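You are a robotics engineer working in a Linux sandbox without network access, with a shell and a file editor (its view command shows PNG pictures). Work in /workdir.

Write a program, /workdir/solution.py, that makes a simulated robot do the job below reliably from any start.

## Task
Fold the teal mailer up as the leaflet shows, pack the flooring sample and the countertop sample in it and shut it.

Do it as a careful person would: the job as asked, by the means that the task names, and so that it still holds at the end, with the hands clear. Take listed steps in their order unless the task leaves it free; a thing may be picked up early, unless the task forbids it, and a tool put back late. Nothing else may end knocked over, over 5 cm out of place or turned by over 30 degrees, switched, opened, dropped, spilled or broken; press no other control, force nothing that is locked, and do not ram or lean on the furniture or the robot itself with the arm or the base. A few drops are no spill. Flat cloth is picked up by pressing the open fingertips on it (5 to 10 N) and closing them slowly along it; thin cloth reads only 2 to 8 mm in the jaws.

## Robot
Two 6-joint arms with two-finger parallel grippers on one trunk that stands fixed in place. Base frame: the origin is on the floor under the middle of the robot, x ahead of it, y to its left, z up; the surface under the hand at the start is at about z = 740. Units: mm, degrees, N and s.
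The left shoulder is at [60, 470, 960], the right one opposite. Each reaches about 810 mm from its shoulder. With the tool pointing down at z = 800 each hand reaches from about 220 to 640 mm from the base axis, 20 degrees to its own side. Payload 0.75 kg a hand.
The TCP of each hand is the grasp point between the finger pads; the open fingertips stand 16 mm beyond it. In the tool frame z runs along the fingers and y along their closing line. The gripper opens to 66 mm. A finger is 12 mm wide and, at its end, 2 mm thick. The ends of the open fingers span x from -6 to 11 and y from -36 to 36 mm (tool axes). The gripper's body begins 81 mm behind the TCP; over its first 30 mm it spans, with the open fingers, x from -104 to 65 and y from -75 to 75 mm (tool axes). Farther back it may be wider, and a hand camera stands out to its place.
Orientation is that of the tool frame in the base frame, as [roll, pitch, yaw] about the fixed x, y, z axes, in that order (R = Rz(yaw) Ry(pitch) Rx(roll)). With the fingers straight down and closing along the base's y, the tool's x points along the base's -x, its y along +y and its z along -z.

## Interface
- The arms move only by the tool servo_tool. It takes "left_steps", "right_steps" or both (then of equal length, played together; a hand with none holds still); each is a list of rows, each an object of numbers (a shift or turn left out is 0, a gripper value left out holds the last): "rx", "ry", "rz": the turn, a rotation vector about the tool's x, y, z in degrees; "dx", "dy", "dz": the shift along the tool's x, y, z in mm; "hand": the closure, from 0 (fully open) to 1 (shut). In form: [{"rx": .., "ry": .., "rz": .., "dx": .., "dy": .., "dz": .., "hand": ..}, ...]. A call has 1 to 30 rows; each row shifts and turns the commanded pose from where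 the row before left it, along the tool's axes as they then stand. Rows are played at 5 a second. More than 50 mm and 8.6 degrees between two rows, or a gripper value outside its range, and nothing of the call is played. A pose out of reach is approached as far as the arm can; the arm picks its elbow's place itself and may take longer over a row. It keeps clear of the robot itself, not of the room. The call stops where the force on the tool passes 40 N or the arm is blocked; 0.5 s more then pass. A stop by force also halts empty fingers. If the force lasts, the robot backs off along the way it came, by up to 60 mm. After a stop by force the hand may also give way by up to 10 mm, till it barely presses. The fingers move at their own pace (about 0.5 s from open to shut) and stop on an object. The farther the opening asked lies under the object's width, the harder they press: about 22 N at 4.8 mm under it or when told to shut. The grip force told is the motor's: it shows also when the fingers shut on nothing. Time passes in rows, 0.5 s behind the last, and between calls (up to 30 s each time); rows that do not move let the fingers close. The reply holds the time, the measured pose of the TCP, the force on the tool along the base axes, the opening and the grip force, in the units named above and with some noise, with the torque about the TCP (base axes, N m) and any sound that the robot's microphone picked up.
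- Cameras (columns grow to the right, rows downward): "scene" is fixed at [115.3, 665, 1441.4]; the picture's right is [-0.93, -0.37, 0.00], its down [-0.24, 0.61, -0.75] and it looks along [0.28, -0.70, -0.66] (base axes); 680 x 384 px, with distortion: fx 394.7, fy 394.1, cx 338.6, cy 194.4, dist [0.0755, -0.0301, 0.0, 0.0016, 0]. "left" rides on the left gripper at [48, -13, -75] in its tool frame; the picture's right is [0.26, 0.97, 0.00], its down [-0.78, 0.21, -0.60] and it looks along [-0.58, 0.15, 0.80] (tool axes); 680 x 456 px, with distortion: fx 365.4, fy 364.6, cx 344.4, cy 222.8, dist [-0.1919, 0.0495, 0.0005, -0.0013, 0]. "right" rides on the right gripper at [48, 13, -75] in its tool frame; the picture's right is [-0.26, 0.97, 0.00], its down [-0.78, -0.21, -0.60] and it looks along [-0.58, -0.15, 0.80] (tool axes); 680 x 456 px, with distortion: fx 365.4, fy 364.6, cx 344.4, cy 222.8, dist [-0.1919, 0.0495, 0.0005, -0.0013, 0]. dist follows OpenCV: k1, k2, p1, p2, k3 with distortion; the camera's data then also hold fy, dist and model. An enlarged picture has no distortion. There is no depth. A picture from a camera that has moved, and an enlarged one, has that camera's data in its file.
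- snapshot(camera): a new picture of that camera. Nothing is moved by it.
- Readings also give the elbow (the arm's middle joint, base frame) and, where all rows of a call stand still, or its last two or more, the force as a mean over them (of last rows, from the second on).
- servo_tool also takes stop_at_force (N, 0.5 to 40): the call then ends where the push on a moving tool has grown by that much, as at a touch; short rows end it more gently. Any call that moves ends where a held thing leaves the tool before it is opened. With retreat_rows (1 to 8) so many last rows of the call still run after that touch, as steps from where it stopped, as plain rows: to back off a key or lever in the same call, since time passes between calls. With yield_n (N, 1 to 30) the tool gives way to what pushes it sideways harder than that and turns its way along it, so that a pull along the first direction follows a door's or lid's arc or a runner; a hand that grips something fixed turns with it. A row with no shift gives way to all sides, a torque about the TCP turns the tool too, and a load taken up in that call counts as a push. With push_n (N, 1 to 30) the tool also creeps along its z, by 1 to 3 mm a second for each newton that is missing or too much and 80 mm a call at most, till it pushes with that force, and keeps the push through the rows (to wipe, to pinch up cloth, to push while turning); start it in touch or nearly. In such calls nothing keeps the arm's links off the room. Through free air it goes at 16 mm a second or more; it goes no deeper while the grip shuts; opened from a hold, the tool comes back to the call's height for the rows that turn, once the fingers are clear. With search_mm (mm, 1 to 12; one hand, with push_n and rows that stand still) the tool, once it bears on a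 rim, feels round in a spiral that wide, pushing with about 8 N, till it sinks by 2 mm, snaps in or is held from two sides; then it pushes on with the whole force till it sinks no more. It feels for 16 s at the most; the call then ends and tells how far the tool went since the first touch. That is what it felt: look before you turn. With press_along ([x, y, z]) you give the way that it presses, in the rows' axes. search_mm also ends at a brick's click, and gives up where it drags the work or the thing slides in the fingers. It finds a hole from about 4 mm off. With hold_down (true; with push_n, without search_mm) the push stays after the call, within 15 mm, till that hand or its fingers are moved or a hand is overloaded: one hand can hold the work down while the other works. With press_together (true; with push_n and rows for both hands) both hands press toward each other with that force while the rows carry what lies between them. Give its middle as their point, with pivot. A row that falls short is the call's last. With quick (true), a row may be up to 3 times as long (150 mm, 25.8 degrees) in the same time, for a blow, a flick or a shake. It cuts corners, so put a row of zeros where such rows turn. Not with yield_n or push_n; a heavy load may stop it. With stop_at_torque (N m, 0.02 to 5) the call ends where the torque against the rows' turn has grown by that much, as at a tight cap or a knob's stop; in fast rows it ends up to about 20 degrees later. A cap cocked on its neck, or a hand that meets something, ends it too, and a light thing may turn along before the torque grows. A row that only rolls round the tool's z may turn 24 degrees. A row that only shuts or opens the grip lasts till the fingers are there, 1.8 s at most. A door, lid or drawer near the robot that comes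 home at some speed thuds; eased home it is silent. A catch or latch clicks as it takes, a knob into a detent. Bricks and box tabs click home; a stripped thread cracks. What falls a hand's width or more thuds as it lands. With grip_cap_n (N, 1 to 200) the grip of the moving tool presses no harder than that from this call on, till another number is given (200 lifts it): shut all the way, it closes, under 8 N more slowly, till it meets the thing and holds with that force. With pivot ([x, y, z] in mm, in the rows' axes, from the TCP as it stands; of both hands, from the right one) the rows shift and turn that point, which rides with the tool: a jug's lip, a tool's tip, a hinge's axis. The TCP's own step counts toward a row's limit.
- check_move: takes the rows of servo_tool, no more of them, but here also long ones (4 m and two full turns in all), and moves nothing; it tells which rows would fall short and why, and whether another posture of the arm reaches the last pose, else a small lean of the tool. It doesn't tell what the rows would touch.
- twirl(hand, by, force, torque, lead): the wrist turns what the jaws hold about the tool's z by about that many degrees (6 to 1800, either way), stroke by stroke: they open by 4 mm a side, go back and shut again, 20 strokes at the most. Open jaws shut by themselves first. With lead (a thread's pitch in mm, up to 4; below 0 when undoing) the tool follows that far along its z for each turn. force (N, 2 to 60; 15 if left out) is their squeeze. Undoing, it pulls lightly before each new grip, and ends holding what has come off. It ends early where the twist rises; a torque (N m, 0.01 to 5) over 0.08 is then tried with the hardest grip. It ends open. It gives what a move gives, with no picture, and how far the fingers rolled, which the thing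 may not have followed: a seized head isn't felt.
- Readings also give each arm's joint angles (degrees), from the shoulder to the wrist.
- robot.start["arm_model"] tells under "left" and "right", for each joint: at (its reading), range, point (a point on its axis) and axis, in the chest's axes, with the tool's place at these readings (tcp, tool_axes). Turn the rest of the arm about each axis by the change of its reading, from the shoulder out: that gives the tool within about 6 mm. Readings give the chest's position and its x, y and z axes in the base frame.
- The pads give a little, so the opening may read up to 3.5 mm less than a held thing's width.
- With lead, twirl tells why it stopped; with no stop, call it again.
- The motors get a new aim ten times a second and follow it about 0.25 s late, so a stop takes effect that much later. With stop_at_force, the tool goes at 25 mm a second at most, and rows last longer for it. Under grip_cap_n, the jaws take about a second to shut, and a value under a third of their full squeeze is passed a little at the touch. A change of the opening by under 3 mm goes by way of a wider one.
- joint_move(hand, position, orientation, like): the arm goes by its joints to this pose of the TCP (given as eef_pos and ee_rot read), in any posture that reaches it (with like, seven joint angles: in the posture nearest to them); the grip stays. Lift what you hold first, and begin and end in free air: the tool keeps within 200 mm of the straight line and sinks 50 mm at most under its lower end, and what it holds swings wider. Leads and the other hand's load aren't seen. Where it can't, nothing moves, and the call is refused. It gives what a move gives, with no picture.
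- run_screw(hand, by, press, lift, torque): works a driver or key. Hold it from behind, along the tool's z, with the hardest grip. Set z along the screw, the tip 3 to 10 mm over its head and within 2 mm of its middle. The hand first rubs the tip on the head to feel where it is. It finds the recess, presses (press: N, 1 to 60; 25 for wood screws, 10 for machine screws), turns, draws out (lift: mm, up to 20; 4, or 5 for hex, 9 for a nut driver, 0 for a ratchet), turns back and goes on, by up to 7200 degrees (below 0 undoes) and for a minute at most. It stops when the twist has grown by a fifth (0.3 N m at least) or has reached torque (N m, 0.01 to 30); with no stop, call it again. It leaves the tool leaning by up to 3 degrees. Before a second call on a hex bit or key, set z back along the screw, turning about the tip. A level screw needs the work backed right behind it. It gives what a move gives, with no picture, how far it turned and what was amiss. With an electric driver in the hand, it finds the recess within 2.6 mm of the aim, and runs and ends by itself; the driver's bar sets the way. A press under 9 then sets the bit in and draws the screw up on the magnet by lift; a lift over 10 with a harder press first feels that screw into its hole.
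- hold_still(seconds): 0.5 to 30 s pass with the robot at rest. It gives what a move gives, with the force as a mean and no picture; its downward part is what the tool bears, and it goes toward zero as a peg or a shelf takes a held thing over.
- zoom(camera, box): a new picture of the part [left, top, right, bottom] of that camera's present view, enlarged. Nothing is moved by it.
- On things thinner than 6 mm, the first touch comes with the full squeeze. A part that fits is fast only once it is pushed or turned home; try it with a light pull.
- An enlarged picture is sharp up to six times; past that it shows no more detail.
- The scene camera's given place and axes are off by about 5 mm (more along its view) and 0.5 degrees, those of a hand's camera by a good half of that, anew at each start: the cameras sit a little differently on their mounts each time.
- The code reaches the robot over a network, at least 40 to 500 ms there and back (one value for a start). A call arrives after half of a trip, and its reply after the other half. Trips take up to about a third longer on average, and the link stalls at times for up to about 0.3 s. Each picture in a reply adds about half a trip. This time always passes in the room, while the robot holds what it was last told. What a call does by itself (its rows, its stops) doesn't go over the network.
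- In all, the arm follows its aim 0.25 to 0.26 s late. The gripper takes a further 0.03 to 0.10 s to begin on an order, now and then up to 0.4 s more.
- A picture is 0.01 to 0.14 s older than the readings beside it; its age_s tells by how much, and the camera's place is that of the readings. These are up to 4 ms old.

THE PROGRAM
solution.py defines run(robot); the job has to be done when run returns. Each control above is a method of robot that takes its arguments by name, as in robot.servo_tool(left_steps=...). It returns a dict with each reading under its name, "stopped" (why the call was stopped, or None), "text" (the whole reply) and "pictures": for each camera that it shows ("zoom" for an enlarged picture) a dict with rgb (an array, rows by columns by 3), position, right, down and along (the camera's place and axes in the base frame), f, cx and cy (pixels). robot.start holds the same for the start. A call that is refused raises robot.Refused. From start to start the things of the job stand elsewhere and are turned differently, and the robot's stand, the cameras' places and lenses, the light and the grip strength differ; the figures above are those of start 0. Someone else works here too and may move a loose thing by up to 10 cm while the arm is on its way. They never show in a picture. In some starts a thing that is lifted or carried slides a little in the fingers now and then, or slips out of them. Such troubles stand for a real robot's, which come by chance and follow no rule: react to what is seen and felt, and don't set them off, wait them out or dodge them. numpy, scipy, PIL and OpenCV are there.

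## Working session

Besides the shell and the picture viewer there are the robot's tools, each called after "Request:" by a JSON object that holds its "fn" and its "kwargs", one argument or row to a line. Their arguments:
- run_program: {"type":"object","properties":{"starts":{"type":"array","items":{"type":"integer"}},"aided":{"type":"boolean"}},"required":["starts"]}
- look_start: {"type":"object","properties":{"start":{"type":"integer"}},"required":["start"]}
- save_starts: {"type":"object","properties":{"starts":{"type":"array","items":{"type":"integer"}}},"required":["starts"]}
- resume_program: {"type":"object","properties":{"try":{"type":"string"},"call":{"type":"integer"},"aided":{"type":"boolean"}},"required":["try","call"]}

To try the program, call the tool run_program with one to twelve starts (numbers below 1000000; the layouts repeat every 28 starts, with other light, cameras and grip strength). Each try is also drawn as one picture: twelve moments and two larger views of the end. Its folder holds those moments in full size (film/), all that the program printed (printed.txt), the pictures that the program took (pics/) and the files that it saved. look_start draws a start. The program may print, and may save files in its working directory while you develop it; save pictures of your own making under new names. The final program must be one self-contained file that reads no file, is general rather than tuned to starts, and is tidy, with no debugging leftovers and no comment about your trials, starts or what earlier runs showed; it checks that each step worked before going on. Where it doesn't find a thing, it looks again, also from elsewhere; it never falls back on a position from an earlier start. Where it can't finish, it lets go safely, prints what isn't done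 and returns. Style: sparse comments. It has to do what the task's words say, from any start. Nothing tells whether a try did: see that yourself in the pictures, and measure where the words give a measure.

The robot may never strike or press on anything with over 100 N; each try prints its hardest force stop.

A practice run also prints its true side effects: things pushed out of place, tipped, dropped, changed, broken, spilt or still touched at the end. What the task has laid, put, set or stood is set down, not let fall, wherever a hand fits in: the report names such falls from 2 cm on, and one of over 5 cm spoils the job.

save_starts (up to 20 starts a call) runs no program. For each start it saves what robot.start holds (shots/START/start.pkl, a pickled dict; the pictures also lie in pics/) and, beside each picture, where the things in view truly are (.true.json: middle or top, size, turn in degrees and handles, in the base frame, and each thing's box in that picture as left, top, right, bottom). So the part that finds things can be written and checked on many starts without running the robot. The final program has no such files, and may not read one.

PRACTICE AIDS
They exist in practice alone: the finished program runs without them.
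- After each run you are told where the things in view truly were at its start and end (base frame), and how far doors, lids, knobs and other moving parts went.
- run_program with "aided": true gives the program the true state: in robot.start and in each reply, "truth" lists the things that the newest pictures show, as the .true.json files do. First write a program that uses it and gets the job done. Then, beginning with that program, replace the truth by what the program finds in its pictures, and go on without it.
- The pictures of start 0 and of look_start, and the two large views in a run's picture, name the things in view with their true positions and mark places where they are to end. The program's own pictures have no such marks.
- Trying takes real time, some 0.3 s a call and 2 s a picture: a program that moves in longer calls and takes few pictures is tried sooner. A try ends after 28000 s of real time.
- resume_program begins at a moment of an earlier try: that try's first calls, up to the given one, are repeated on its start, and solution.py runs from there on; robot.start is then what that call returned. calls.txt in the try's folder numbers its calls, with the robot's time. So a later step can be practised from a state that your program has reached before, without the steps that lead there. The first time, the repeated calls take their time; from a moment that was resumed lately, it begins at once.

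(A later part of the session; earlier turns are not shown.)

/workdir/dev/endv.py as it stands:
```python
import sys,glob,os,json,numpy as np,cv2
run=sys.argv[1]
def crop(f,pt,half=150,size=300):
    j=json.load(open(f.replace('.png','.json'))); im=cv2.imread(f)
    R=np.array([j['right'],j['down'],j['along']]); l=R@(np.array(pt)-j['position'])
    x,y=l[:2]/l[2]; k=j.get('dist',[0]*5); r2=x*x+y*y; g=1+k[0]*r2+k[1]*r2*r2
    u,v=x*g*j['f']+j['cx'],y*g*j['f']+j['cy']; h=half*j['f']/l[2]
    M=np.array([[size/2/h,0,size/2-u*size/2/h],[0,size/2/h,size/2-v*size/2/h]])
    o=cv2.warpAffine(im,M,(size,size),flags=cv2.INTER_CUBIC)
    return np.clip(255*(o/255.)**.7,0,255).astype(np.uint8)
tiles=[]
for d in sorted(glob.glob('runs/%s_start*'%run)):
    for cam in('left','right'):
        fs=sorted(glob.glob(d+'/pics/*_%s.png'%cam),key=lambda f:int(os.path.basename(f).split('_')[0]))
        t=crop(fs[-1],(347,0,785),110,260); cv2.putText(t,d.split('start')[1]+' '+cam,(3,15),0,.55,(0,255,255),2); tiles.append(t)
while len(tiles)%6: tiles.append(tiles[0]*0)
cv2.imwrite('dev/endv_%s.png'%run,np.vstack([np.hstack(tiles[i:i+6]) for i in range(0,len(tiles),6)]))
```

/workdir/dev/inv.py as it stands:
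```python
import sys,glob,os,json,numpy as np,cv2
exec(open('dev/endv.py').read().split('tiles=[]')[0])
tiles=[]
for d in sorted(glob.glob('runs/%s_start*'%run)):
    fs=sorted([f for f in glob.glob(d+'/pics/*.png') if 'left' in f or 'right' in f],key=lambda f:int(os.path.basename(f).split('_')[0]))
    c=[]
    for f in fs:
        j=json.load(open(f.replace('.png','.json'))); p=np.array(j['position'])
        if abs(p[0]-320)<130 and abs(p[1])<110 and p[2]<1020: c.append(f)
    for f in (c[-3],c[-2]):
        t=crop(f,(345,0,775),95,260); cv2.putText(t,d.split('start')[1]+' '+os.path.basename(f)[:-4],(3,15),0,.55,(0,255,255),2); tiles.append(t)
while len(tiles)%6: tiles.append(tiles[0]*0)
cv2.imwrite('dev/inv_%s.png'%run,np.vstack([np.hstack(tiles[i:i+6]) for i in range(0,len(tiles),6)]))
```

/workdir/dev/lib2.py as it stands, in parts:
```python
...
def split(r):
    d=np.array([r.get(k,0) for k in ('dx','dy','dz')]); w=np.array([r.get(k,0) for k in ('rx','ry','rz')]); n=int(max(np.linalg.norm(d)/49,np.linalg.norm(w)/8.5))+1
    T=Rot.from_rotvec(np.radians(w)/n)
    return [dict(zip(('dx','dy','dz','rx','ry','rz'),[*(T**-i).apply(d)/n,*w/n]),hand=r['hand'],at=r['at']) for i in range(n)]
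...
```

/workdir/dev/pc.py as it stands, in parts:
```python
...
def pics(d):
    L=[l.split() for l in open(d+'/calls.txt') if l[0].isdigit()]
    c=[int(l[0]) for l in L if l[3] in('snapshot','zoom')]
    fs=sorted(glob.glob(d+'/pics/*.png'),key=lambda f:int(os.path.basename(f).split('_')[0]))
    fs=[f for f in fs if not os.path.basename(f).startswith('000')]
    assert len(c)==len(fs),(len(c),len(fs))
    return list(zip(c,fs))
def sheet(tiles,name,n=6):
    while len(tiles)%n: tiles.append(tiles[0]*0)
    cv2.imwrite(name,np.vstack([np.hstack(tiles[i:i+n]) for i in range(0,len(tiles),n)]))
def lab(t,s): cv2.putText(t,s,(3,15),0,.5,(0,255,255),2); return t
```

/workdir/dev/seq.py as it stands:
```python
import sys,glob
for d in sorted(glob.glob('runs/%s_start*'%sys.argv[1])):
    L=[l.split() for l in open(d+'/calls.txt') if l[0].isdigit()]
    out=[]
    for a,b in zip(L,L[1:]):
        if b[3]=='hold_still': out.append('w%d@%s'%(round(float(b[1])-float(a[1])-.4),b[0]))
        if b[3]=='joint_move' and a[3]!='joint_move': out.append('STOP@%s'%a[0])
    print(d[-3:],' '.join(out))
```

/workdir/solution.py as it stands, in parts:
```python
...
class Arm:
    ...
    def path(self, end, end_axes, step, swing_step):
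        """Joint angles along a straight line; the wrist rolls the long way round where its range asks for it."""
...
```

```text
truly, at the end (base frame, mm): teal mailer middle [342.0, -8.0, 741.0], turned -96.0 degrees; model steps middle [345.0, 385.0, 748.0], turned -90.0 degrees; model bed middle [260.0, 365.0, 753.0], turned -90.0 degrees; model porch middle [335.0, 475.0, 758.0], turned -90.0 degrees; model sofa middle [255.0, 440.0, 752.0], turned -90.0 degrees; model roof middle [475.0, 425.0, 763.0], turned -88.0 degrees; teal mailer right wall top middle [333.0, -98.0, 806.0], turned to 91.8 degrees (shut 90.0, open 0.0); teal mailer left wall top middle [351.0, 82.0, 806.0], turned to 93.7 degrees (shut 90.0, open 0.0); model tree middle [420.0, 550.0, 769.0], turned -90.0 degrees; model kitchen counter middle [255.0, 530.0, 756.0], turned -90.0 degrees; teal mailer right outer wall middle [333.0, -101.0, 774.0], turned to 89.6 degrees (shut 90.0, open 0.0); model bathtub middle [335.0, 550.0, 749.0], turned -90.0 degrees; teal mailer left outer wall middle [351.0, 85.0, 774.0], turned to 89.6 degrees (shut 90.0, open 0.0); teal mailer right inner wall middle [333.0, -94.0, 774.0], turned to 87.6 degrees (shut 90.0, open 0.0); teal mailer right lid wing middle [337.0, -86.0, 780.0], turned to 99.2 degrees (shut 90.0, open 0.0); teal mailer left inner wall middle [350.0, 78.0, 774.0], turned to 85.7 degrees (shut 90.0, open 0.0)
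truly, parts that move: teal mailer left inner wall turns from 90 (shut) to 0 (open) degrees: 0 at the start, -0.1 to 109.3 on the way, 85.7 at the end; teal mailer left wall top turns from 90 (shut) to 0 (open) degrees: 0 at the start, -0.3 to 97.1 on the way, 93.7 at the end; teal mailer right front ear turns from 90 (shut) to 0 (open) degrees: -0 at the start, -44.7 to 172 on the way, 89.5 at the end; teal mailer left outer wall turns from 90 (shut) to 0 (open) degrees: -0 at the start, -0.2 to 90.8 on the way, 89.6 at the end; teal mailer left back ear turns from 90 (shut) to 0 (open) degrees: 0 at the start, 0 to 172 on the way, 89.5 at the end; teal mailer right wall top turns from 90 (shut) to 0 (open) degrees: 0 at the start, -0.2 to 98.3 on the way, 91.8 at the end; teal mailer right outer wall turns from 90 (shut) to 0 (open) degrees: -0 at the start, -0.2 to 90.7 on the way, 89.6 at the end; teal mailer right inner wall turns from 90 (shut) to 0 (open) degrees: 0 at the start, -0.1 to 109.4 on the way, 87.6 at the end
The mailer is folded, packed and shut.

start 130: the program ran to its end; ended at 2003 s after 1203 calls; force stops 0; side effects: none; picture: runs/105_start130/film.png
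truly, at the start (base frame, mm): teal mailer middle [284.0, -18.0, 741.0], turned -60.0 degrees; flooring sample middle [427.0, -374.0, 748.0], turned 117.0 degrees; teal mailer inside top [287.0, -16.0, 743.0], turned -60.0 degrees; countertop sample middle [293.0, 401.0, 748.0], turned 93.0 degrees; teal mailer right outer wall middle [347.0, -128.0, 741.0], turned to -0.0 degrees (shut 90.0, open 0.0); teal mailer right wall top middle [364.0, -159.0, 741.0], turned to 0.0 degrees (shut 90.0, open 0.0); teal mailer right front ear middle [265.0, -162.0, 741.0], turned to -0.0 degrees (shut 90.0, open 0.0); teal mailer right inner wall middle [382.0, -189.0, 741.0], turned to 0.0 degrees (shut 90.0, open 0.0); teal mailer left back ear middle [303.0, 125.0, 741.0], turned to 0.0 degrees (shut 90.0, open 0.0); teal mailer left lid wing middle [384.0, 161.0, 741.0], turned to 0.0 degrees (shut 90.0, open 0.0); teal mailer right back ear middle [417.0, -75.0, 741.0], turned to 0.0 degrees (shut 90.0, open 0.0); teal mailer left outer wall middle [221.0, 91.0, 741.0], turned to -0.0 degrees (shut 90.0, open 0.0); teal mailer left wall top middle [203.0, 122.0, 741.0], turned to 0.0 degrees (shut 90.0, open 0.0); teal mailer left inner wall middle [186.0, 153.0, 741.0], turned to 0.0 degrees (shut 90.0, open 0.0); teal mailer front wall middle [207.0, -63.0, 741.0], turned to 0.0 degrees (shut 90.0, open 0.0); teal mailer back wall middle [361.0, 26.0, 741.0], turned to -0.0 degrees (shut 90.0, open 0.0)
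truly, at the end (base frame, mm): teal mailer middle [336.0, -4.0, 741.0], turned -89.0 degrees; flooring sample middle [337.0, -6.0, 751.0], turned 91.0 degrees; teal mailer inside top [340.0, -4.0, 743.0], turned -89.0 degrees; countertop sample middle [335.0, 86.0, 816.0], turned 90.0 degrees; teal mailer left lid wing middle [432.0, 103.0, 849.0], turned to 0.1 degrees (shut 90.0, open 0.0); teal mailer left wall top middle [334.0, 86.0, 806.0], turned to 91.6 degrees (shut 90.0, open 0.0); teal mailer right wall top middle [337.0, -94.0, 806.0], turned to 91.6 degrees (shut 90.0, open 0.0); teal mailer right lid wing middle [435.0, -109.0, 849.0], turned to 0.1 degrees (shut 90.0, open 0.0); teal mailer left outer wall middle [334.0, 89.0, 774.0], turned to 89.6 degrees (shut 90.0, open 0.0); teal mailer right outer wall middle [337.0, -98.0, 774.0], turned to 89.6 degrees (shut 90.0, open 0.0); teal mailer left front ear middle [303.0, 85.0, 773.0], turned to 89.5 degrees (shut 90.0, open 0.0); teal mailer left inner wall middle [334.0, 82.0, 774.0], turned to 87.8 degrees (shut 90.0, open 0.0); teal mailer right front ear middle [306.0, -95.0, 773.0], turned to 89.5 degrees (shut 90.0, open 0.0); teal mailer left back ear middle [369.0, 86.0, 775.0], turned to 89.5 degrees (shut 90.0, open 0.0); teal mailer right inner wall middle [337.0, -91.0, 774.0], turned to 87.8 degrees (shut 90.0, open 0.0); teal mailer right back ear middle [371.0, -94.0, 775.0], turned to 89.5 degrees (shut 90.0, open 0.0)
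truly, parts that move: teal mailer right outer wall turns from 90 (shut) to 0 (open) degrees: -0 at the start, -0.2 to 90.7 on the way, 89.6 at the end; teal mailer right wall top turns from 90 (shut) to 0 (open) degrees: 0 at the start, -0.3 to 98.4 on the way, 91.6 at the end; teal mailer right front ear turns from 90 (shut) to 0 (open) degrees: -0 at the start, -53.1 to 172 on the way, 89.5 at the end; teal mailer right inner wall turns from 90 (shut) to 0 (open) degrees: 0 at the start, 0 to 109.3 on the way, 87.8 at the end; teal mailer left back ear turns from 90 (shut) to 0 (open) degrees: 0 at the start, 0 to 172 on the way, 89.5 at the end; teal mailer left lid wing turns from 90 (shut) to 0 (open) degrees: 0 at the start, 0 to 0.2 on the way, 0.1 at the end; teal mailer right back ear turns from 90 (shut) to 0 (open) degrees: 0 at the start, 0 to 172 on the way, 89.5 at the end; teal mailer left outer wall turns from 90 (shut) to 0 (open) degrees: -0 at the start, -0.2 to 90.9 on the way, 89.6 at the end
Stopped: could not pack the countertop sample. Not done: packing the samples, tuck flap, right wing, left wing, shutting the lid

start 131: the program ran to its end; ended at 1542 s after 792 calls; force stops 0; side effects: none; picture: runs/105_start131/film.png
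truly, at the start (base frame, mm): teal mailer middle [255.0, -82.0, 741.0], turned -111.0 degrees; flooring sample middle [454.0, -344.0, 748.0], turned 153.0 degrees; teal mailer inside top [258.0, -84.0, 743.0], turned -111.0 degrees; countertop sample middle [351.0, 316.0, 748.0], turned 77.0 degrees; teal mailer left inner wall middle [326.0, 102.0, 741.0], turned to 0.0 degrees (shut 90.0, open 0.0); teal mailer left wall top middle [313.0, 69.0, 741.0], turned to 0.0 degrees (shut 90.0, open 0.0); teal mailer left outer wall middle [300.0, 35.0, 741.0], turned to -0.0 degrees (shut 90.0, open 0.0); teal mailer left back ear middle [378.0, -7.0, 741.0], turned to 0.0 degrees (shut 90.0, open 0.0); teal mailer left lid wing middle [457.0, -47.0, 741.0], turned to 0.0 degrees (shut 90.0, open 0.0); teal mailer left front ear middle [214.0, 57.0, 741.0], turned to -0.0 degrees (shut 90.0, open 0.0); teal mailer right lid wing middle [381.0, -245.0, 741.0], turned to 0.0 degrees (shut 90.0, open 0.0); teal mailer right back ear middle [295.0, -221.0, 741.0], turned to 0.0 degrees (shut 90.0, open 0.0); teal mailer lid middle [419.0, -146.0, 741.0], turned to -0.0 degrees (shut 90.0, open 0.0); teal mailer back wall middle [338.0, -114.0, 741.0], turned to -0.0 degrees (shut 90.0, open 0.0); teal mailer tuck flap middle [497.0, -176.0, 741.0], turned to -0.0 degrees (shut 90.0, open 0.0); teal mailer right outer wall middle [209.0, -200.0, 741.0], turned to -0.0 degrees (shut 90.0, open 0.0)
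truly, at the end (base frame, mm): teal mailer middle [341.0, -4.0, 741.0], turned -95.0 degrees; model steps middle [295.0, 435.0, 748.0], turned -90.0 degrees; model roof middle [425.0, 475.0, 763.0], turned -88.0 degrees; model bed middle [210.0, 415.0, 753.0], turned -90.0 degrees; teal mailer left wall top middle [348.0, 86.0, 806.0], turned to 92.0 degrees (shut 90.0, open 0.0); teal mailer right wall top middle [333.0, -94.0, 806.0], turned to 91.9 degrees (shut 90.0, open 0.0); model porch middle [285.0, 525.0, 758.0], turned -90.0 degrees; model sofa middle [205.0, 490.0, 752.0], turned -90.0 degrees; teal mailer left outer wall middle [348.0, 89.0, 774.0], turned to 89.6 degrees (shut 90.0, open 0.0); teal mailer left inner wall middle [348.0, 82.0, 774.0], turned to 87.3 degrees (shut 90.0, open 0.0); teal mailer right outer wall middle [333.0, -97.0, 774.0], turned to 89.6 degrees (shut 90.0, open 0.0); teal mailer left lid wing middle [350.0, 73.0, 781.0], turned to 100.1 degrees (shut 90.0, open 0.0); teal mailer right inner wall middle [333.0, -90.0, 774.0], turned to 87.4 degrees (shut 90.0, open 0.0); teal mailer right lid wing middle [337.0, -83.0, 780.0], turned to 96.4 degrees (shut 90.0, open 0.0); model tree middle [370.0, 600.0, 769.0], turned -90.0 degrees; model tree middle [450.0, 600.0, 769.0], turned -90.0 degrees
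truly, parts that move: teal mailer left inner wall turns from 90 (shut) to 0 (open) degrees: 0 at the start, -0.1 to 110.4 on the way, 87.3 at the end; teal mailer left wall top turns from 90 (shut) to 0 (open) degrees: 0 at the start, -0.3 to 94.3 on the way, 92 at the end; teal mailer left outer wall turns from 90 (shut) to 0 (open) degrees: -0 at the start, -0.2 to 90.8 on the way, 89.6 at the end; teal mailer left back ear turns from 90 (shut) to 0 (open) degrees: 0 at the start, 0 to 172 on the way, 89.5 at the end; teal mailer left lid wing turns from 90 (shut) to 0 (open) degrees: 0 at the start, 0 to 164.5 on the way, 100.1 at the end; teal mailer left front ear turns from 90 (shut) to 0 (open) degrees: -0 at the start, -36 to 172 on the way, 89.5 at the end; teal mailer right lid wing turns from 90 (shut) to 0 (open) degrees: 0 at the start, 0 to 166.5 on the way, 96.4 at the end; teal mailer right back ear turns from 90 (shut) to 0 (open) degrees: 0 at the start, 0 to 172 on the way, 89.5 at the end
The mailer is folded, packed and shut.

start 132: the program ran to its end; ended at 1482 s after 814 calls; force stops 1, the hardest at 40 N; side effects: none; picture: runs/105_start132/film.png
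truly, at the start (base frame, mm): teal mailer middle [323.0, -119.0, 741.0], turned -88.0 degrees; flooring sample middle [510.0, -439.0, 748.0], turned -96.0 degrees; teal mailer inside top [327.0, -119.0, 743.0], turned -88.0 degrees; countertop sample middle [374.0, 225.0, 748.0], turned -163.0 degrees; teal mailer right inner wall middle [329.0, -316.0, 741.0], turned to 0.0 degrees (shut 90.0, open 0.0); teal mailer right wall top middle [328.0, -281.0, 741.0], turned to 0.0 degrees (shut 90.0, open 0.0); teal mailer right back ear middle [414.0, -231.0, 741.0], turned to 0.0 degrees (shut 90.0, open 0.0); teal mailer right outer wall middle [327.0, -245.0, 741.0], turned to -0.0 degrees (shut 90.0, open 0.0); teal mailer right lid wing middle [503.0, -219.0, 741.0], turned to 0.0 degrees (shut 90.0, open 0.0); teal mailer left outer wall middle [318.0, 7.0, 741.0], turned to -0.0 degrees (shut 90.0, open 0.0); teal mailer left wall top middle [317.0, 42.0, 741.0], turned to 0.0 degrees (shut 90.0, open 0.0); teal mailer left front ear middle [231.0, -7.0, 741.0], turned to -0.0 degrees (shut 90.0, open 0.0); teal mailer left inner wall middle [316.0, 78.0, 741.0], turned to 0.0 degrees (shut 90.0, open 0.0); teal mailer left back ear middle [406.0, -1.0, 741.0], turned to 0.0 degrees (shut 90.0, open 0.0); teal mailer right front ear middle [239.0, -237.0, 741.0], turned to -0.0 degrees (shut 90.0, open 0.0); teal mailer front wall middle [234.0, -122.0, 741.0], turned to 0.0 degrees (shut 90.0, open 0.0)
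truly, at the end (base frame, mm): teal mailer middle [332.0, 5.0, 741.0], turned -102.0 degrees; model steps middle [295.0, 385.0, 748.0], turned -90.0 degrees; model roof middle [425.0, 425.0, 763.0], turned -88.0 degrees; model bed middle [210.0, 365.0, 753.0], turned -90.0 degrees; model porch middle [285.0, 475.0, 758.0], turned -90.0 degrees; model sofa middle [205.0, 440.0, 752.0], turned -90.0 degrees; teal mailer left wall top middle [350.0, 94.0, 806.0], turned to 92.8 degrees (shut 90.0, open 0.0); teal mailer right wall top middle [314.0, -83.0, 806.0], turned to 92.2 degrees (shut 90.0, open 0.0); model tree middle [370.0, 550.0, 769.0], turned -90.0 degrees; teal mailer left outer wall middle [351.0, 97.0, 774.0], turned to 89.6 degrees (shut 90.0, open 0.0); teal mailer left inner wall middle [349.0, 90.0, 774.0], turned to 86.5 degrees (shut 90.0, open 0.0); model bathtub middle [285.0, 550.0, 749.0], turned -90.0 degrees; teal mailer left lid wing middle [349.0, 83.0, 780.0], turned to 96.1 degrees (shut 90.0, open 0.0); teal mailer right outer wall middle [313.0, -86.0, 774.0], turned to 89.6 degrees (shut 90.0, open 0.0); model tree middle [450.0, 550.0, 769.0], turned -90.0 degrees; teal mailer right inner wall middle [314.0, -79.0, 774.0], turned to 87.1 degrees (shut 90.0, open 0.0)
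truly, parts that move: teal mailer right inner wall turns from 90 (shut) to 0 (open) degrees: 0 at the start, -0.2 to 98.5 on the way, 87.1 at the end; teal mailer right wall top turns from 90 (shut) to 0 (open) degrees: 0 at the start, -0.1 to 98.8 on the way, 92.2 at the end; teal mailer right back ear turns from 90 (shut) to 0 (open) degrees: 0 at the start, 0 to 172 on the way, 89.5 at the end; teal mailer right outer wall turns from 90 (shut) to 0 (open) degrees: -0 at the start, -0.2 to 90.7 on the way, 89.6 at the end; teal mailer right lid wing turns from 90 (shut) to 0 (open) degrees: 0 at the start, 0 to 168.3 on the way, 100.4 at the end; teal mailer left outer wall turns from 90 (shut) to 0 (open) degrees: -0 at the start, -0.1 to 90.8 on the way, 89.6 at the end; teal mailer left wall top turns from 90 (shut) to 0 (open) degrees: 0 at the start, -0.2 to 94.5 on the way, 92.8 at the end; teal mailer left front ear turns from 90 (shut) to 0 (open) degrees: -0 at the start, -40.1 to 172 on the way, 89.6 at the end
The mailer is folded, packed and shut.

start 133: the program ran to its end; ended at 1397 s after 854 calls; force stops 0; side effects: none; picture: runs/105_start133/film.png
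truly, at the start (base frame, mm): teal mailer middle [363.0, 26.0, 741.0], turned -122.0 degrees; flooring sample middle [488.0, -333.0, 748.0], turned -29.0 degrees; teal mailer inside top [367.0, 24.0, 743.0], turned -122.0 degrees; countertop sample middle [503.0, 323.0, 748.0], turned 45.0 degrees; teal mailer left front ear middle [351.0, 170.0, 741.0], turned to -0.0 degrees (shut 90.0, open 0.0); teal mailer right back ear middle [376.0, -118.0, 741.0], turned to 0.0 degrees (shut 90.0, open 0.0); teal mailer front wall middle [288.0, 73.0, 741.0], turned to 0.0 degrees (shut 90.0, open 0.0); teal mailer right lid wing middle [456.0, -158.0, 741.0], turned to 0.0 degrees (shut 90.0, open 0.0); teal mailer left outer wall middle [431.0, 132.0, 741.0], turned to -0.0 degrees (shut 90.0, open 0.0); teal mailer right wall top middle [277.0, -111.0, 741.0], turned to 0.0 degrees (shut 90.0, open 0.0); teal mailer right inner wall middle [258.0, -141.0, 741.0], turned to 0.0 degrees (shut 90.0, open 0.0); teal mailer right outer wall middle [296.0, -81.0, 741.0], turned to -0.0 degrees (shut 90.0, open 0.0); teal mailer left wall top middle [450.0, 162.0, 741.0], turned to 0.0 degrees (shut 90.0, open 0.0); teal mailer left inner wall middle [469.0, 192.0, 741.0], turned to 0.0 degrees (shut 90.0, open 0.0); teal mailer back wall middle [439.0, -22.0, 741.0], turned to -0.0 degrees (shut 90.0, open 0.0); teal mailer lid middle [512.0, -69.0, 741.0], turned to -0.0 degrees (shut 90.0, open 0.0)
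truly, at the end (base frame, mm): teal mailer middle [344.0, 4.0, 741.0], turned -97.0 degrees; model steps middle [345.0, 485.0, 748.0], turned -90.0 degrees; model bed middle [260.0, 465.0, 753.0], turned -90.0 degrees; teal mailer left wall top middle [355.0, 93.0, 806.0], turned to 92.2 degrees (shut 90.0, open 0.0); teal mailer right wall top middle [333.0, -86.0, 806.0], turned to 91.1 degrees (shut 90.0, open 0.0); model roof middle [475.0, 525.0, 763.0], turned -88.0 degrees; teal mailer left outer wall middle [355.0, 97.0, 774.0], turned to 89.6 degrees (shut 90.0, open 0.0); teal mailer right outer wall middle [332.0, -89.0, 774.0], turned to 89.6 degrees (shut 90.0, open 0.0); model sofa middle [255.0, 540.0, 752.0], turned -90.0 degrees; teal mailer left inner wall middle [354.0, 90.0, 774.0], turned to 87.1 degrees (shut 90.0, open 0.0); teal mailer right inner wall middle [333.0, -82.0, 774.0], turned to 88.2 degrees (shut 90.0, open 0.0); teal mailer left lid wing middle [356.0, 81.0, 780.0], turned to 99.2 degrees (shut 90.0, open 0.0); teal mailer right lid wing middle [337.0, -75.0, 780.0], turned to 98.3 degrees (shut 90.0, open 0.0); model porch middle [335.0, 575.0, 758.0], turned -90.0 degrees; teal mailer lid middle [346.0, 3.0, 804.0], turned to 93.1 degrees (shut 90.0, open 0.0); model kitchen counter middle [254.0, 630.0, 756.0], turned -90.0 degrees
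truly, parts that move: teal mailer left front ear turns from 90 (shut) to 0 (open) degrees: -0 at the start, -38.6 to 172 on the way, 89.5 at the end; teal mailer right back ear turns from 90 (shut) to 0 (open) degrees: 0 at the start, 0 to 172 on the way, 89.5 at the end; teal mailer front wall turns from 90 (shut) to 0 (open) degrees: 0 at the start, 0 to 149.6 on the way, 91.2 at the end; teal mailer right lid wing turns from 90 (shut) to 0 (open) degrees: 0 at the start, 0 to 167.4 on the way, 98.3 at the end; teal mailer left outer wall turns from 90 (shut) to 0 (open) degrees: -0 at the start, -0.1 to 90.9 on the way, 89.6 at the end; teal mailer right wall top turns from 90 (shut) to 0 (open) degrees: 0 at the start, -0.2 to 98.2 on the way, 91.1 at the end; teal mailer right inner wall turns from 90 (shut) to 0 (open) degrees: 0 at the start, 0 to 109.5 on the way, 88.2 at the end; teal mailer right outer wall turns from 90 (shut) to 0 (open) degrees: -0 at the start, -0.1 to 90.7 on the way, 89.6 at the end
The mailer is folded, packed and shut.
```

```bash
cd /workdir && cmp solution.py dev/sol_105.py && echo same; python3 dev/endv.py 105; python3 dev/inv.py 105; python3 dev/seq.py 105
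```

```text
same
124 w7@159 w7@215 w10@291 w4@476 w18@487 w4@548 w18@559 w6@655 w8@799 w5@823
125 w7@140 w7@229 w10@359 w4@683 w18@694 w4@758 w18@769 w6@870 STOP@931 STOP@934 w8@946 w5@970
126 w7@164 w7@227 w10@334 w4@527 w18@537 w4@606 w18@617 STOP@621 STOP@624 w6@733 STOP@798 w8@808 w5@832
127 w7@176 w7@235 w10@364 w4@556 w18@567 w4@630 w18@641 STOP@645 w6@737 w8@835 w5@859
128 w7@166 w7@221 w10@298 w4@486 w18@497 w4@552 w18@562 w6@660 STOP@747 STOP@751 w8@761 w5@785
129 w7@168 w7@230 STOP@306 w10@352 w4@522 w18@532 w4@593 w18@604 w6@694 w8@766 w5@790
130 w7@139 w7@208 w10@337 w4@519 w18@530 w4@588 w18@599 STOP@676
131 w7@138 w7@196 w10@323 w4@508 w18@518 STOP@522 w4@582 w18@593 STOP@597 w6@693 w8@763 w5@787
132 w7@171 w7@245 STOP@319 w10@362 w4@547 w18@558 w4@610 w18@620 w6@713 w8@785 w5@809
133 w7@169 w7@227 w10@304 w4@490 w18@501 w4@564 w18@575 STOP@621 w6@730 w8@825 w5@849
```

View /workdir/dev/endv_105.png

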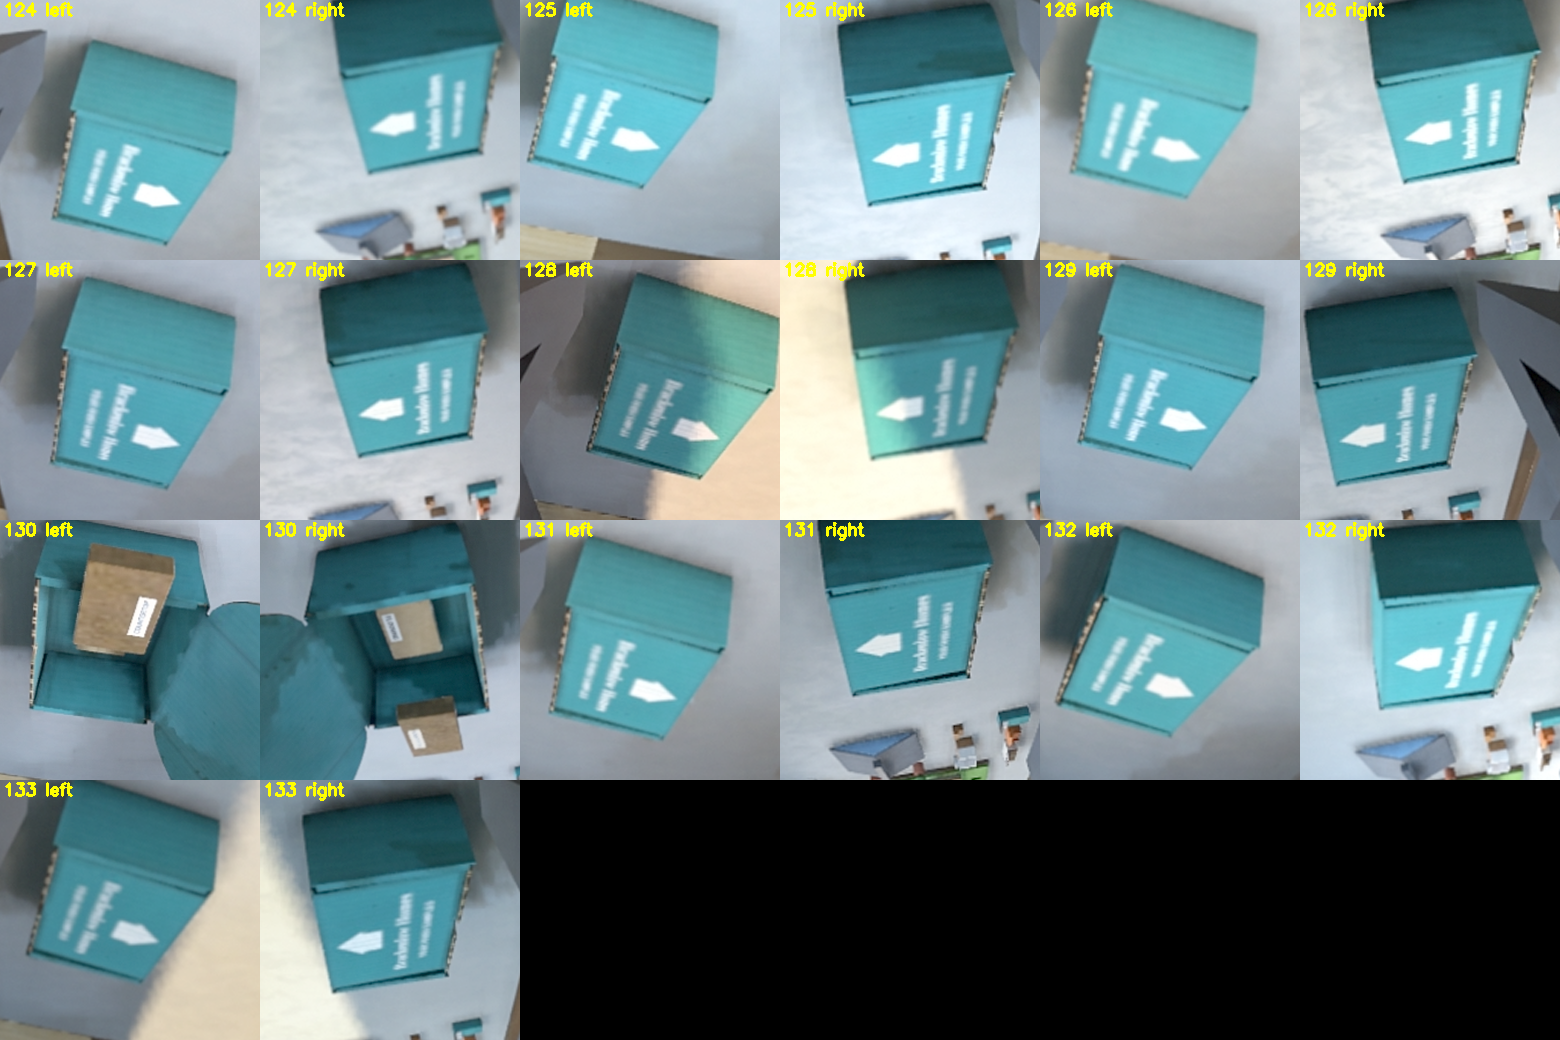

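View /workdir/dev/inv_105.png

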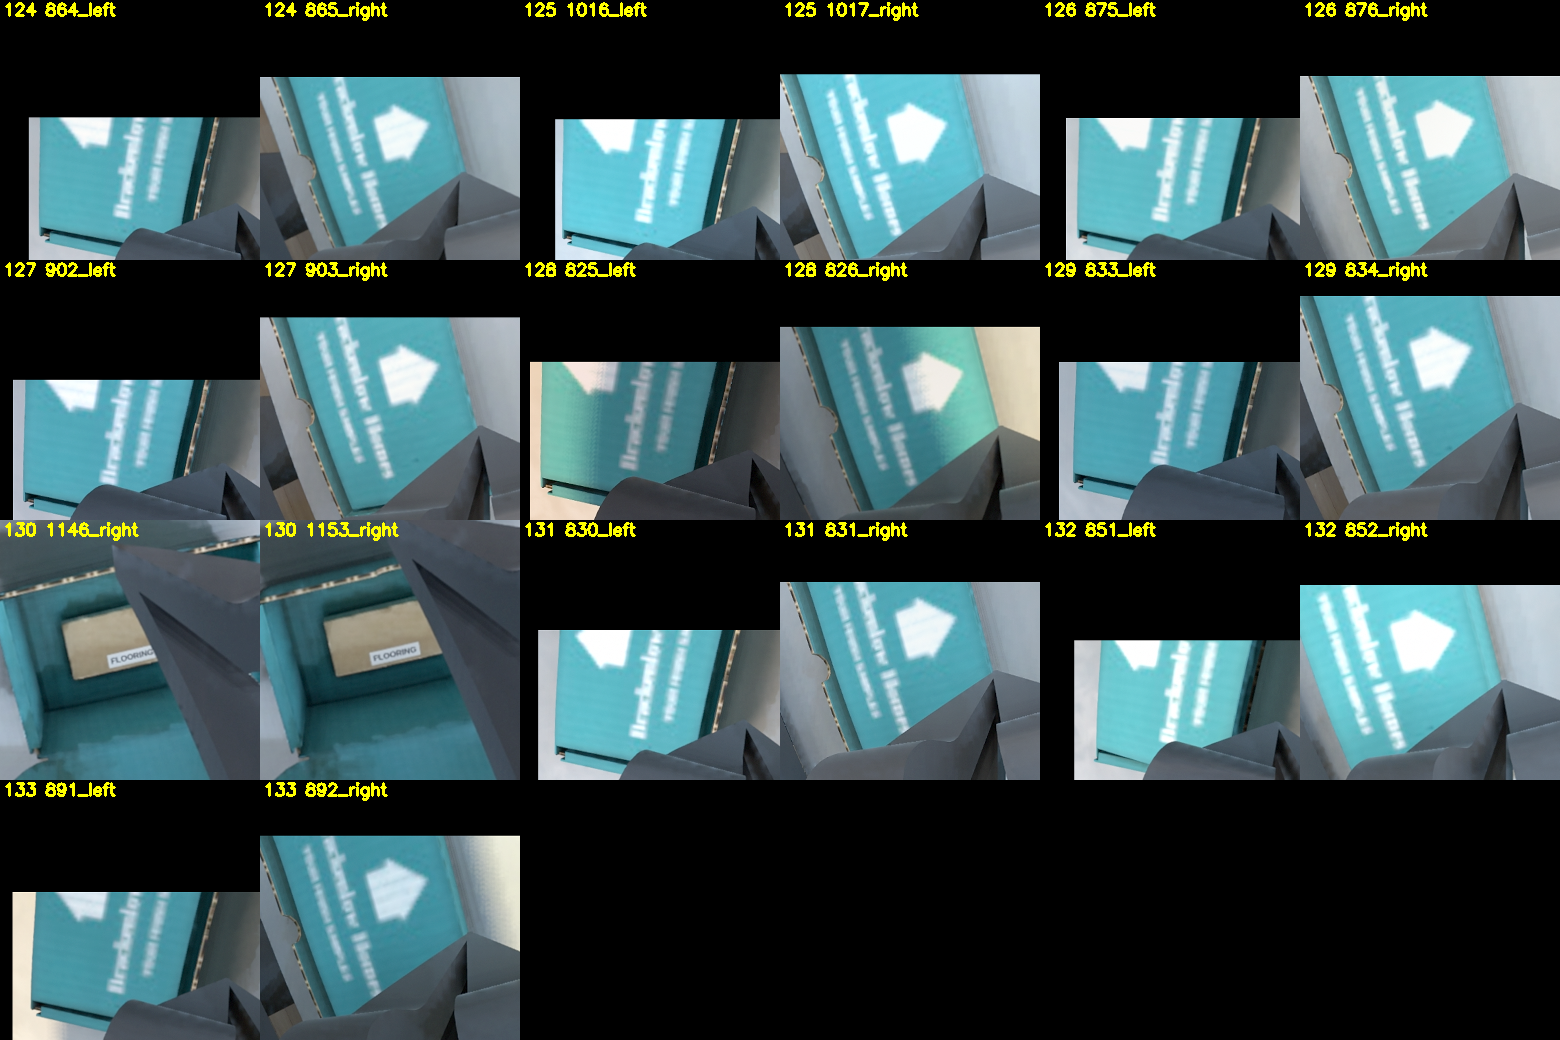

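```bash
cd /workdir && cmp solution.py dev/sol_105.py && echo same && ls -l solution.py && cat dev/pc.py && ls -d */ | head -30
```

```text
same
-rw-r--r-- 1 agent agent 83328 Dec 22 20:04 solution.py
"""pictures by call number"""
import sys,glob,os,json,numpy as np,cv2
def crop(f,pt,half=150,size=300):
    j=json.load(open(f.replace('.png','.json'))); im=cv2.imread(f)
    R=np.array([j['right'],j['down'],j['along']]); l=R@(np.array(pt)-j['position'])
    x,y=l[:2]/l[2]; k=j.get('dist',[0]*5); r2=x*x+y*y; g=1+k[0]*r2+k[1]*r2*r2
    u,v=x*g*j['f']+j['cx'],y*g*j['f']+j['cy']; h=half*j['f']/l[2]
    M=np.array([[size/2/h,0,size/2-u*size/2/h],[0,size/2/h,size/2-v*size/2/h]])
    o=cv2.warpAffine(im,M,(size,size),flags=cv2.INTER_CUBIC)
    return np.clip(255*(o/255.)**.7,0,255).astype(np.uint8)
def pics(d):
    L=[l.split() for l in open(d+'/calls.txt') if l[0].isdigit()]
    c=[int(l[0]) for l in L if l[3] in('snapshot','zoom')]
    fs=sorted(glob.glob(d+'/pics/*.png'),key=lambda f:int(os.path.basename(f).split('_')[0]))
    fs=[f for f in fs if not os.path.basename(f).startswith('000')]
    assert len(c)==len(fs),(len(c),len(fs))
    return list(zip(c,fs))
def sheet(tiles,name,n=6):
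    while len(tiles)%n: tiles.append(tiles[0]*0)
    cv2.imwrite(name,np.vstack([np.hstack(tiles[i:i+n]) for i in range(0,len(tiles),n)]))
def lab(t,s): cv2.putText(t,s,(3,15),0,.5,(0,255,255),2); return t
dev/
pics/
runs/
shots/
src/
start0/
```

```bash
cd /workdir && ls runs | tail -15 && ls runs/*105* | head -30
```

```text
100_start122
100_start123
102_start122
103_start122
104_start122
105_start124
105_start125
105_start126
105_start127
105_start128
105_start129
105_start130
105_start131
105_start132
105_start133
runs/094_start105:
calls.txt
film
film.png
pics
printed.txt
solution.py

runs/096_start105:
calls.txt
film
film.png
log.pkl
pics
printed.txt
solution.py

runs/097_start105:
calls.txt
film
film.png
log.pkl
pics
printed.txt
solution.py

runs/098_start105:
calls.txt
film
film.png
```

```bash
cd /workdir && cat > dev/in105b.py <<'E'
import sys; sys.path.insert(0,'dev')
from pc import *
W={124:799,125:946,126:808,127:835,128:761,129:766,131:763,132:785,133:825}
T=[]
for s,c in W.items():
    P=[(k,f) for k,f in pics(f'runs/105_start{s}') if k<c]
    print(s,[(k,os.path.basename(f)) for k,f in P[-22:]])
E
python3 dev/in105b.py; tail -5 runs/105_start124/printed.txt; grep -n "def pack\|def run\|def look_at_lid\|def inside\|def in_box" solution.py
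```

```text
124 [(723, '778_right.png'), (725, '780_zoom.png'), (726, '781_left.png'), (727, '782_right.png'), (729, '784_zoom.png'), (730, '785_left.png'), (731, '786_right.png'), (745, '801_zoom.png'), (746, '802_left.png'), (747, '803_right.png'), (749, '805_zoom.png'), (750, '806_left.png'), (751, '807_right.png'), (753, '809_zoom.png'), (754, '810_left.png'), (755, '811_right.png'), (769, '825_zoom.png'), (770, '826_left.png'), (771, '827_right.png'), (773, '829_zoom.png'), (774, '830_left.png'), (775, '831_right.png')]
125 [(855, '914_right.png'), (863, '923_zoom.png'), (864, '924_left.png'), (865, '925_right.png'), (874, '934_zoom.png'), (875, '935_left.png'), (876, '936_right.png'), (878, '938_zoom.png'), (879, '939_left.png'), (880, '940_right.png'), (893, '954_zoom.png'), (894, '955_left.png'), (895, '956_right.png'), (897, '958_zoom.png'), (898, '959_left.png'), (899, '960_right.png'), (912, '973_zoom.png'), (913, '974_left.png'), (914, '975_right.png'), (916, '977_zoom.png'), (917, '978_left.png'), (918, '979_right.png')]
126 [(719, '775_right.png'), (726, '782_zoom.png'), (727, '784_left.png'), (728, '785_right.png'), (737, '794_zoom.png'), (738, '795_left.png'), (739, '796_right.png'), (741, '798_zoom.png'), (742, '799_left.png'), (743, '800_right.png'), (756, '814_zoom.png'), (757, '815_left.png'), (758, '816_right.png'), (760, '818_zoom.png'), (761, '819_left.png'), (762, '820_right.png'), (775, '833_zoom.png'), (776, '834_left.png'), (777, '835_right.png'), (779, '837_zoom.png'), (780, '838_left.png'), (781, '839_right.png')]
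127 [(747, '803_right.png'), (760, '817_zoom.png'), (761, '818_left.png'), (762, '819_right.png'), (764, '821_zoom.png'), (765, '822_left.png'), (766, '823_right.png'), (779, '836_zoom.png'), (780, '837_left.png'), (781, '838_right.png'), (783, '840_zoom.png'), (784, '841_left.png'), (785, '842_right.png'), (787, '844_zoom.png'), (788, '845_left.png'), (789, '846_right.png'), (803, '861_zoom.png'), (804, '862_left.png'), (805, '863_right.png'), (807, '865_zoom.png'), (808, '866_left.png'), (809, '867_right.png')]
128 [(670, '723_right.png'), (683, '736_zoom.png'), (684, '737_left.png'), (685, '738_right.png'), (687, '741_zoom.png'), (688, '742_left.png'), (689, '743_right.png'), (702, '756_zoom.png'), (703, '757_left.png'), (704, '758_right.png'), (706, '760_zoom.png'), (707, '761_left.png'), (708, '762_right.png'), (710, '764_zoom.png'), (711, '765_left.png'), (712, '766_right.png'), (726, '781_zoom.png'), (727, '782_left.png'), (728, '783_right.png'), (730, '785_zoom.png'), (731, '786_left.png'), (732, '787_right.png')]
129 [(680, '735_right.png'), (687, '743_zoom.png'), (688, '744_left.png'), (689, '745_right.png'), (698, '754_zoom.png'), (699, '755_left.png'), (700, '756_right.png'), (702, '758_zoom.png'), (703, '759_left.png'), (704, '760_right.png'), (717, '774_zoom.png'), (718, '775_left.png'), (719, '776_right.png'), (721, '778_zoom.png'), (722, '779_left.png'), (723, '780_right.png'), (736, '794_zoom.png'), (737, '795_left.png'), (738, '796_right.png'), (740, '798_zoom.png'), (741, '799_left.png'), (742, '800_right.png')]
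131 [(678, '734_right.png'), (686, '742_zoom.png'), (687, '743_left.png'), (688, '744_right.png'), (697, '753_zoom.png'), (698, '754_left.png'), (699, '755_right.png'), (701, '757_zoom.png'), (702, '758_left.png'), (703, '759_right.png'), (716, '773_zoom.png'), (717, '774_left.png'), (718, '775_right.png'), (720, '777_zoom.png'), (721, '778_left.png'), (722, '779_right.png'), (734, '792_zoom.png'), (735, '793_left.png'), (736, '794_right.png'), (738, '796_zoom.png'), (739, '797_left.png'), (740, '798_right.png')]
132 [(698, '753_right.png'), (706, '761_zoom.png'), (707, '762_left.png'), (708, '763_right.png'), (717, '773_zoom.png'), (718, '774_left.png'), (719, '775_right.png'), (721, '777_zoom.png'), (722, '778_left.png'), (723, '779_right.png'), (736, '793_zoom.png'), (737, '794_left.png'), (738, '795_right.png'), (740, '797_zoom.png'), (741, '798_left.png'), (742, '799_right.png'), (755, '812_zoom.png'), (756, '813_left.png'), (757, '814_right.png'), (759, '816_zoom.png'), (760, '817_left.png'), (761, '818_right.png')]
133 [(740, '795_right.png'), (753, '808_zoom.png'), (754, '809_left.png'), (755, '810_right.png'), (757, '812_zoom.png'), (758, '813_left.png'), (759, '814_right.png'), (761, '817_zoom.png'), (762, '818_left.png'), (763, '819_right.png'), (777, '833_zoom.png'), (778, '834_left.png'), (779, '835_right.png'), (781, '837_zoom.png'), (782, '838_left.png'), (783, '839_right.png'), (796, '853_zoom.png'), (797, '854_left.png'), (798, '855_right.png'), (800, '857_zoom.png'), (801, '858_left.png'), (802, '859_right.png')]
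The mailer is folded, packed and shut.
1507:    def pack_sample(self, shape, side, height):
1528:    def pack(self):
1567:    def look_at_lid(self, lid, tuck):
1741:def run(robot):
```

```bash
cd /workdir && sed -n 1505,1566p solution.py; cat > dev/in105b.py <<'E'
import sys; sys.path.insert(0,'dev')
from pc import *
W={124:799,125:946,126:808,127:835,128:761,129:766,131:763,132:785,133:825}
for s,c in W.items():
    P=[(k,f) for k,f in pics(f'runs/105_start{s}') if c-190<k<c-50]
    print(s,' '.join(f"{k}{os.path.basename(f).split('_')[1][0]}" for k,f in P))
E
python3 dev/in105b.py
```

```text
        return height

    def pack_sample(self, shape, side, height):
        carried = False

        def action():
            nonlocal side, carried
            if carried:
                state = self.find_leaning(side, shape, height)
                if state is not None:
                    return self.lay_flat(side, shape, state, height)
                if self.filling(side) > height + shape.height / 2:
                    return
            self.bring(FOR_LID, 20)
            state = self.locate(shape, side)
            if state[0] < NEAR:
                self.park(self.grasp(shape, state), shape)
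                state = self.locate(shape, side)
            side, carried = self.grasp(shape, state), True
            self.lay_in(side, shape, height)

        self.until(f'pack the {shape.name}', action, tries=7)

    def pack(self):
        height = 3
        for side, shape in SAMPLES.items():
            self.pack_sample(shape, side, height)
            self.rest(LEFT, RIGHT)
            height += shape.height

    # ------------------------------------------------------------ lid

    def lid_axes(self, angle):
        """The way out along the lid and its inner normal, at an angle from upright toward shut."""
        c, s = cs(angle)
        return c * UP - s * self.v, -c * self.v - s * UP

    def on_lid(self, angle, u, out, inward=0):
        along, normal = self.lid_axes(angle)
        return self.at(u, HALF_DEPTH + WALL * cs(self.angle('back'))[0], 66.5) + out * along + inward * normal

    def swing_lid(self, end, sprung, slant=72, clearance=75):
        """Pinches the tuck flap from the side, brings the lid and the flap to two angles and lets them spring back."""
        self.arms[RIGHT].tip = TIP
        c, s = cs(slant)

        def at(angle, bend, back=0):
            along = self.lid_axes(angle + bend)[0]
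            axes = frame(-c * along - s * self.u, along)
            return self.on_lid(angle, 52, LID) + 36 * along - back * axes[:, 2], axes

        start = lambda: (self.angle('back') + self.angle('lid') - 90, self.angle('tuck'))
        self.arms.go(RIGHT, (*at(*start(), clearance), OPENING, FREE), swing=7, rest=1)
        self.still_there()
        self.arms.go(RIGHT, at(*start()))
        self.arms.pinch(RIGHT)
        self.arms.go(RIGHT, *[at(*angles) for angles in np.linspace(start(), end, 9)], step=6, swing=4)
        self.arms.wait(6)
        self.arms.go(RIGHT, *[at(*angles) for angles in np.linspace(end, sprung, 4)], (*at(*sprung), 30), at(*sprung),
                     at(*sprung, 75), step=15)
        self.state = bent(self.state, {'lid': -8, 'tuck': sprung[1]})

124 615l 619l 624z 625l 626r 638z 639l 640r 648z 649l 650r 659z 660l 661r 663z 664l 665r 678z 679l 680r 682z 683l 684r 697z 698l 699r 701z 702l 703r 705z 706l 707r 721z 722l 723r 725z 726l 727r 729z 730l 731r 745z 746l 747r
125 761z 762l 763r 793z 794l 795r 803z 804l 805r 807r 811r 817z 818l 819r 831l 835l 840z 841l 842r 853z 854l 855r 863z 864l 865r 874z 875l 876r 878z 879l 880r 893z 894l 895r
126 642z 643l 644r 649z 650l 651r 653r 657r 662z 663l 664r 674l 678l 682z 683l 684r 686l 688l 689s 691l 693l 697l 702z 703l 704r 717z 718l 719r 726z 727l 728r 737z 738l 739r 741z 742l 743r 756z 757l
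127 663z 664l 665r 671z 672l 673r 675r 678r 683z 684l 685r 697l 701l 706z 707l 708r 720z 721l 722r 730z 731l 732r 741z 742l 743r 745z 746l 747r 760z 761l 762r 764z 765l 766r 779z 780l 781r 783z 784l
128 586z 587l 588r 596z 597l 598r 600r 604r 609z 610l 611r 622l 626l 631z 632l 633r 643z 644l 645r 653z 654l 655r 664z 665l 666r 668z 669l 670r 683z 684l 685r 687z 688l 689r 702z 703l 704r 706z 707l 708r 710z
129 596z 597l 598r 623z 624l 625r 632z 633l 634r 636r 640r 645z 646l 647r 658l 660l 665z 666l 667r 678z 679l 680r 687z 688l 689r 698z 699l 700r 702z 703l 704r
131 585z 586l 587r 618z 619l 620r 626z 627l 628r 630r 634r 639z 640l 641r 653l 657l 662z 663l 664r 676z 677l 678r 686z 687l 688r 697z 698l 699r 701z 702l 703r
132 597z 598l 599r 613z 614l 615r 638z 639l 640r 647z 648l 649r 651r 655r 660z 661l 662r 673l 677l 682z 683l 684r 696z 697l 698r 706z 707l 708r 717z 718l 719r 721z 722l 723r
133 661r 663r 664s 666r 668r 672r 677z 678l 679r 690l 694l 699z 700l 701r 713z 714l 715r 723z 724l 725r 734z 735l 736r 738z 739l 740r 753z 754l 755r 757z 758l 759r 761z 762l 763r
```

```bash
cd /workdir && cat > dev/in105b.py <<'E'
import sys; sys.path.insert(0,'dev')
from pc import *
W={124:638,125:853,126:717,127:720,128:643,129:678,131:676,132:696,133:713}
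T=[]
for s,c in W.items():
    P=dict(pics(f'runs/105_start{s}'))
    for k in (c,c+1,c+2):
        im=cv2.imread(P[k]); im=cv2.resize(im,(330,221),interpolation=cv2.INTER_AREA)
        T.append(lab(np.clip(255*(im/255.)**.7,0,255).astype(np.uint8),f'{s}@{k}'))
sheet(T,'dev/inv_105b.png',6)
E
python3 dev/in105b.py
```

```text
(no output)
```

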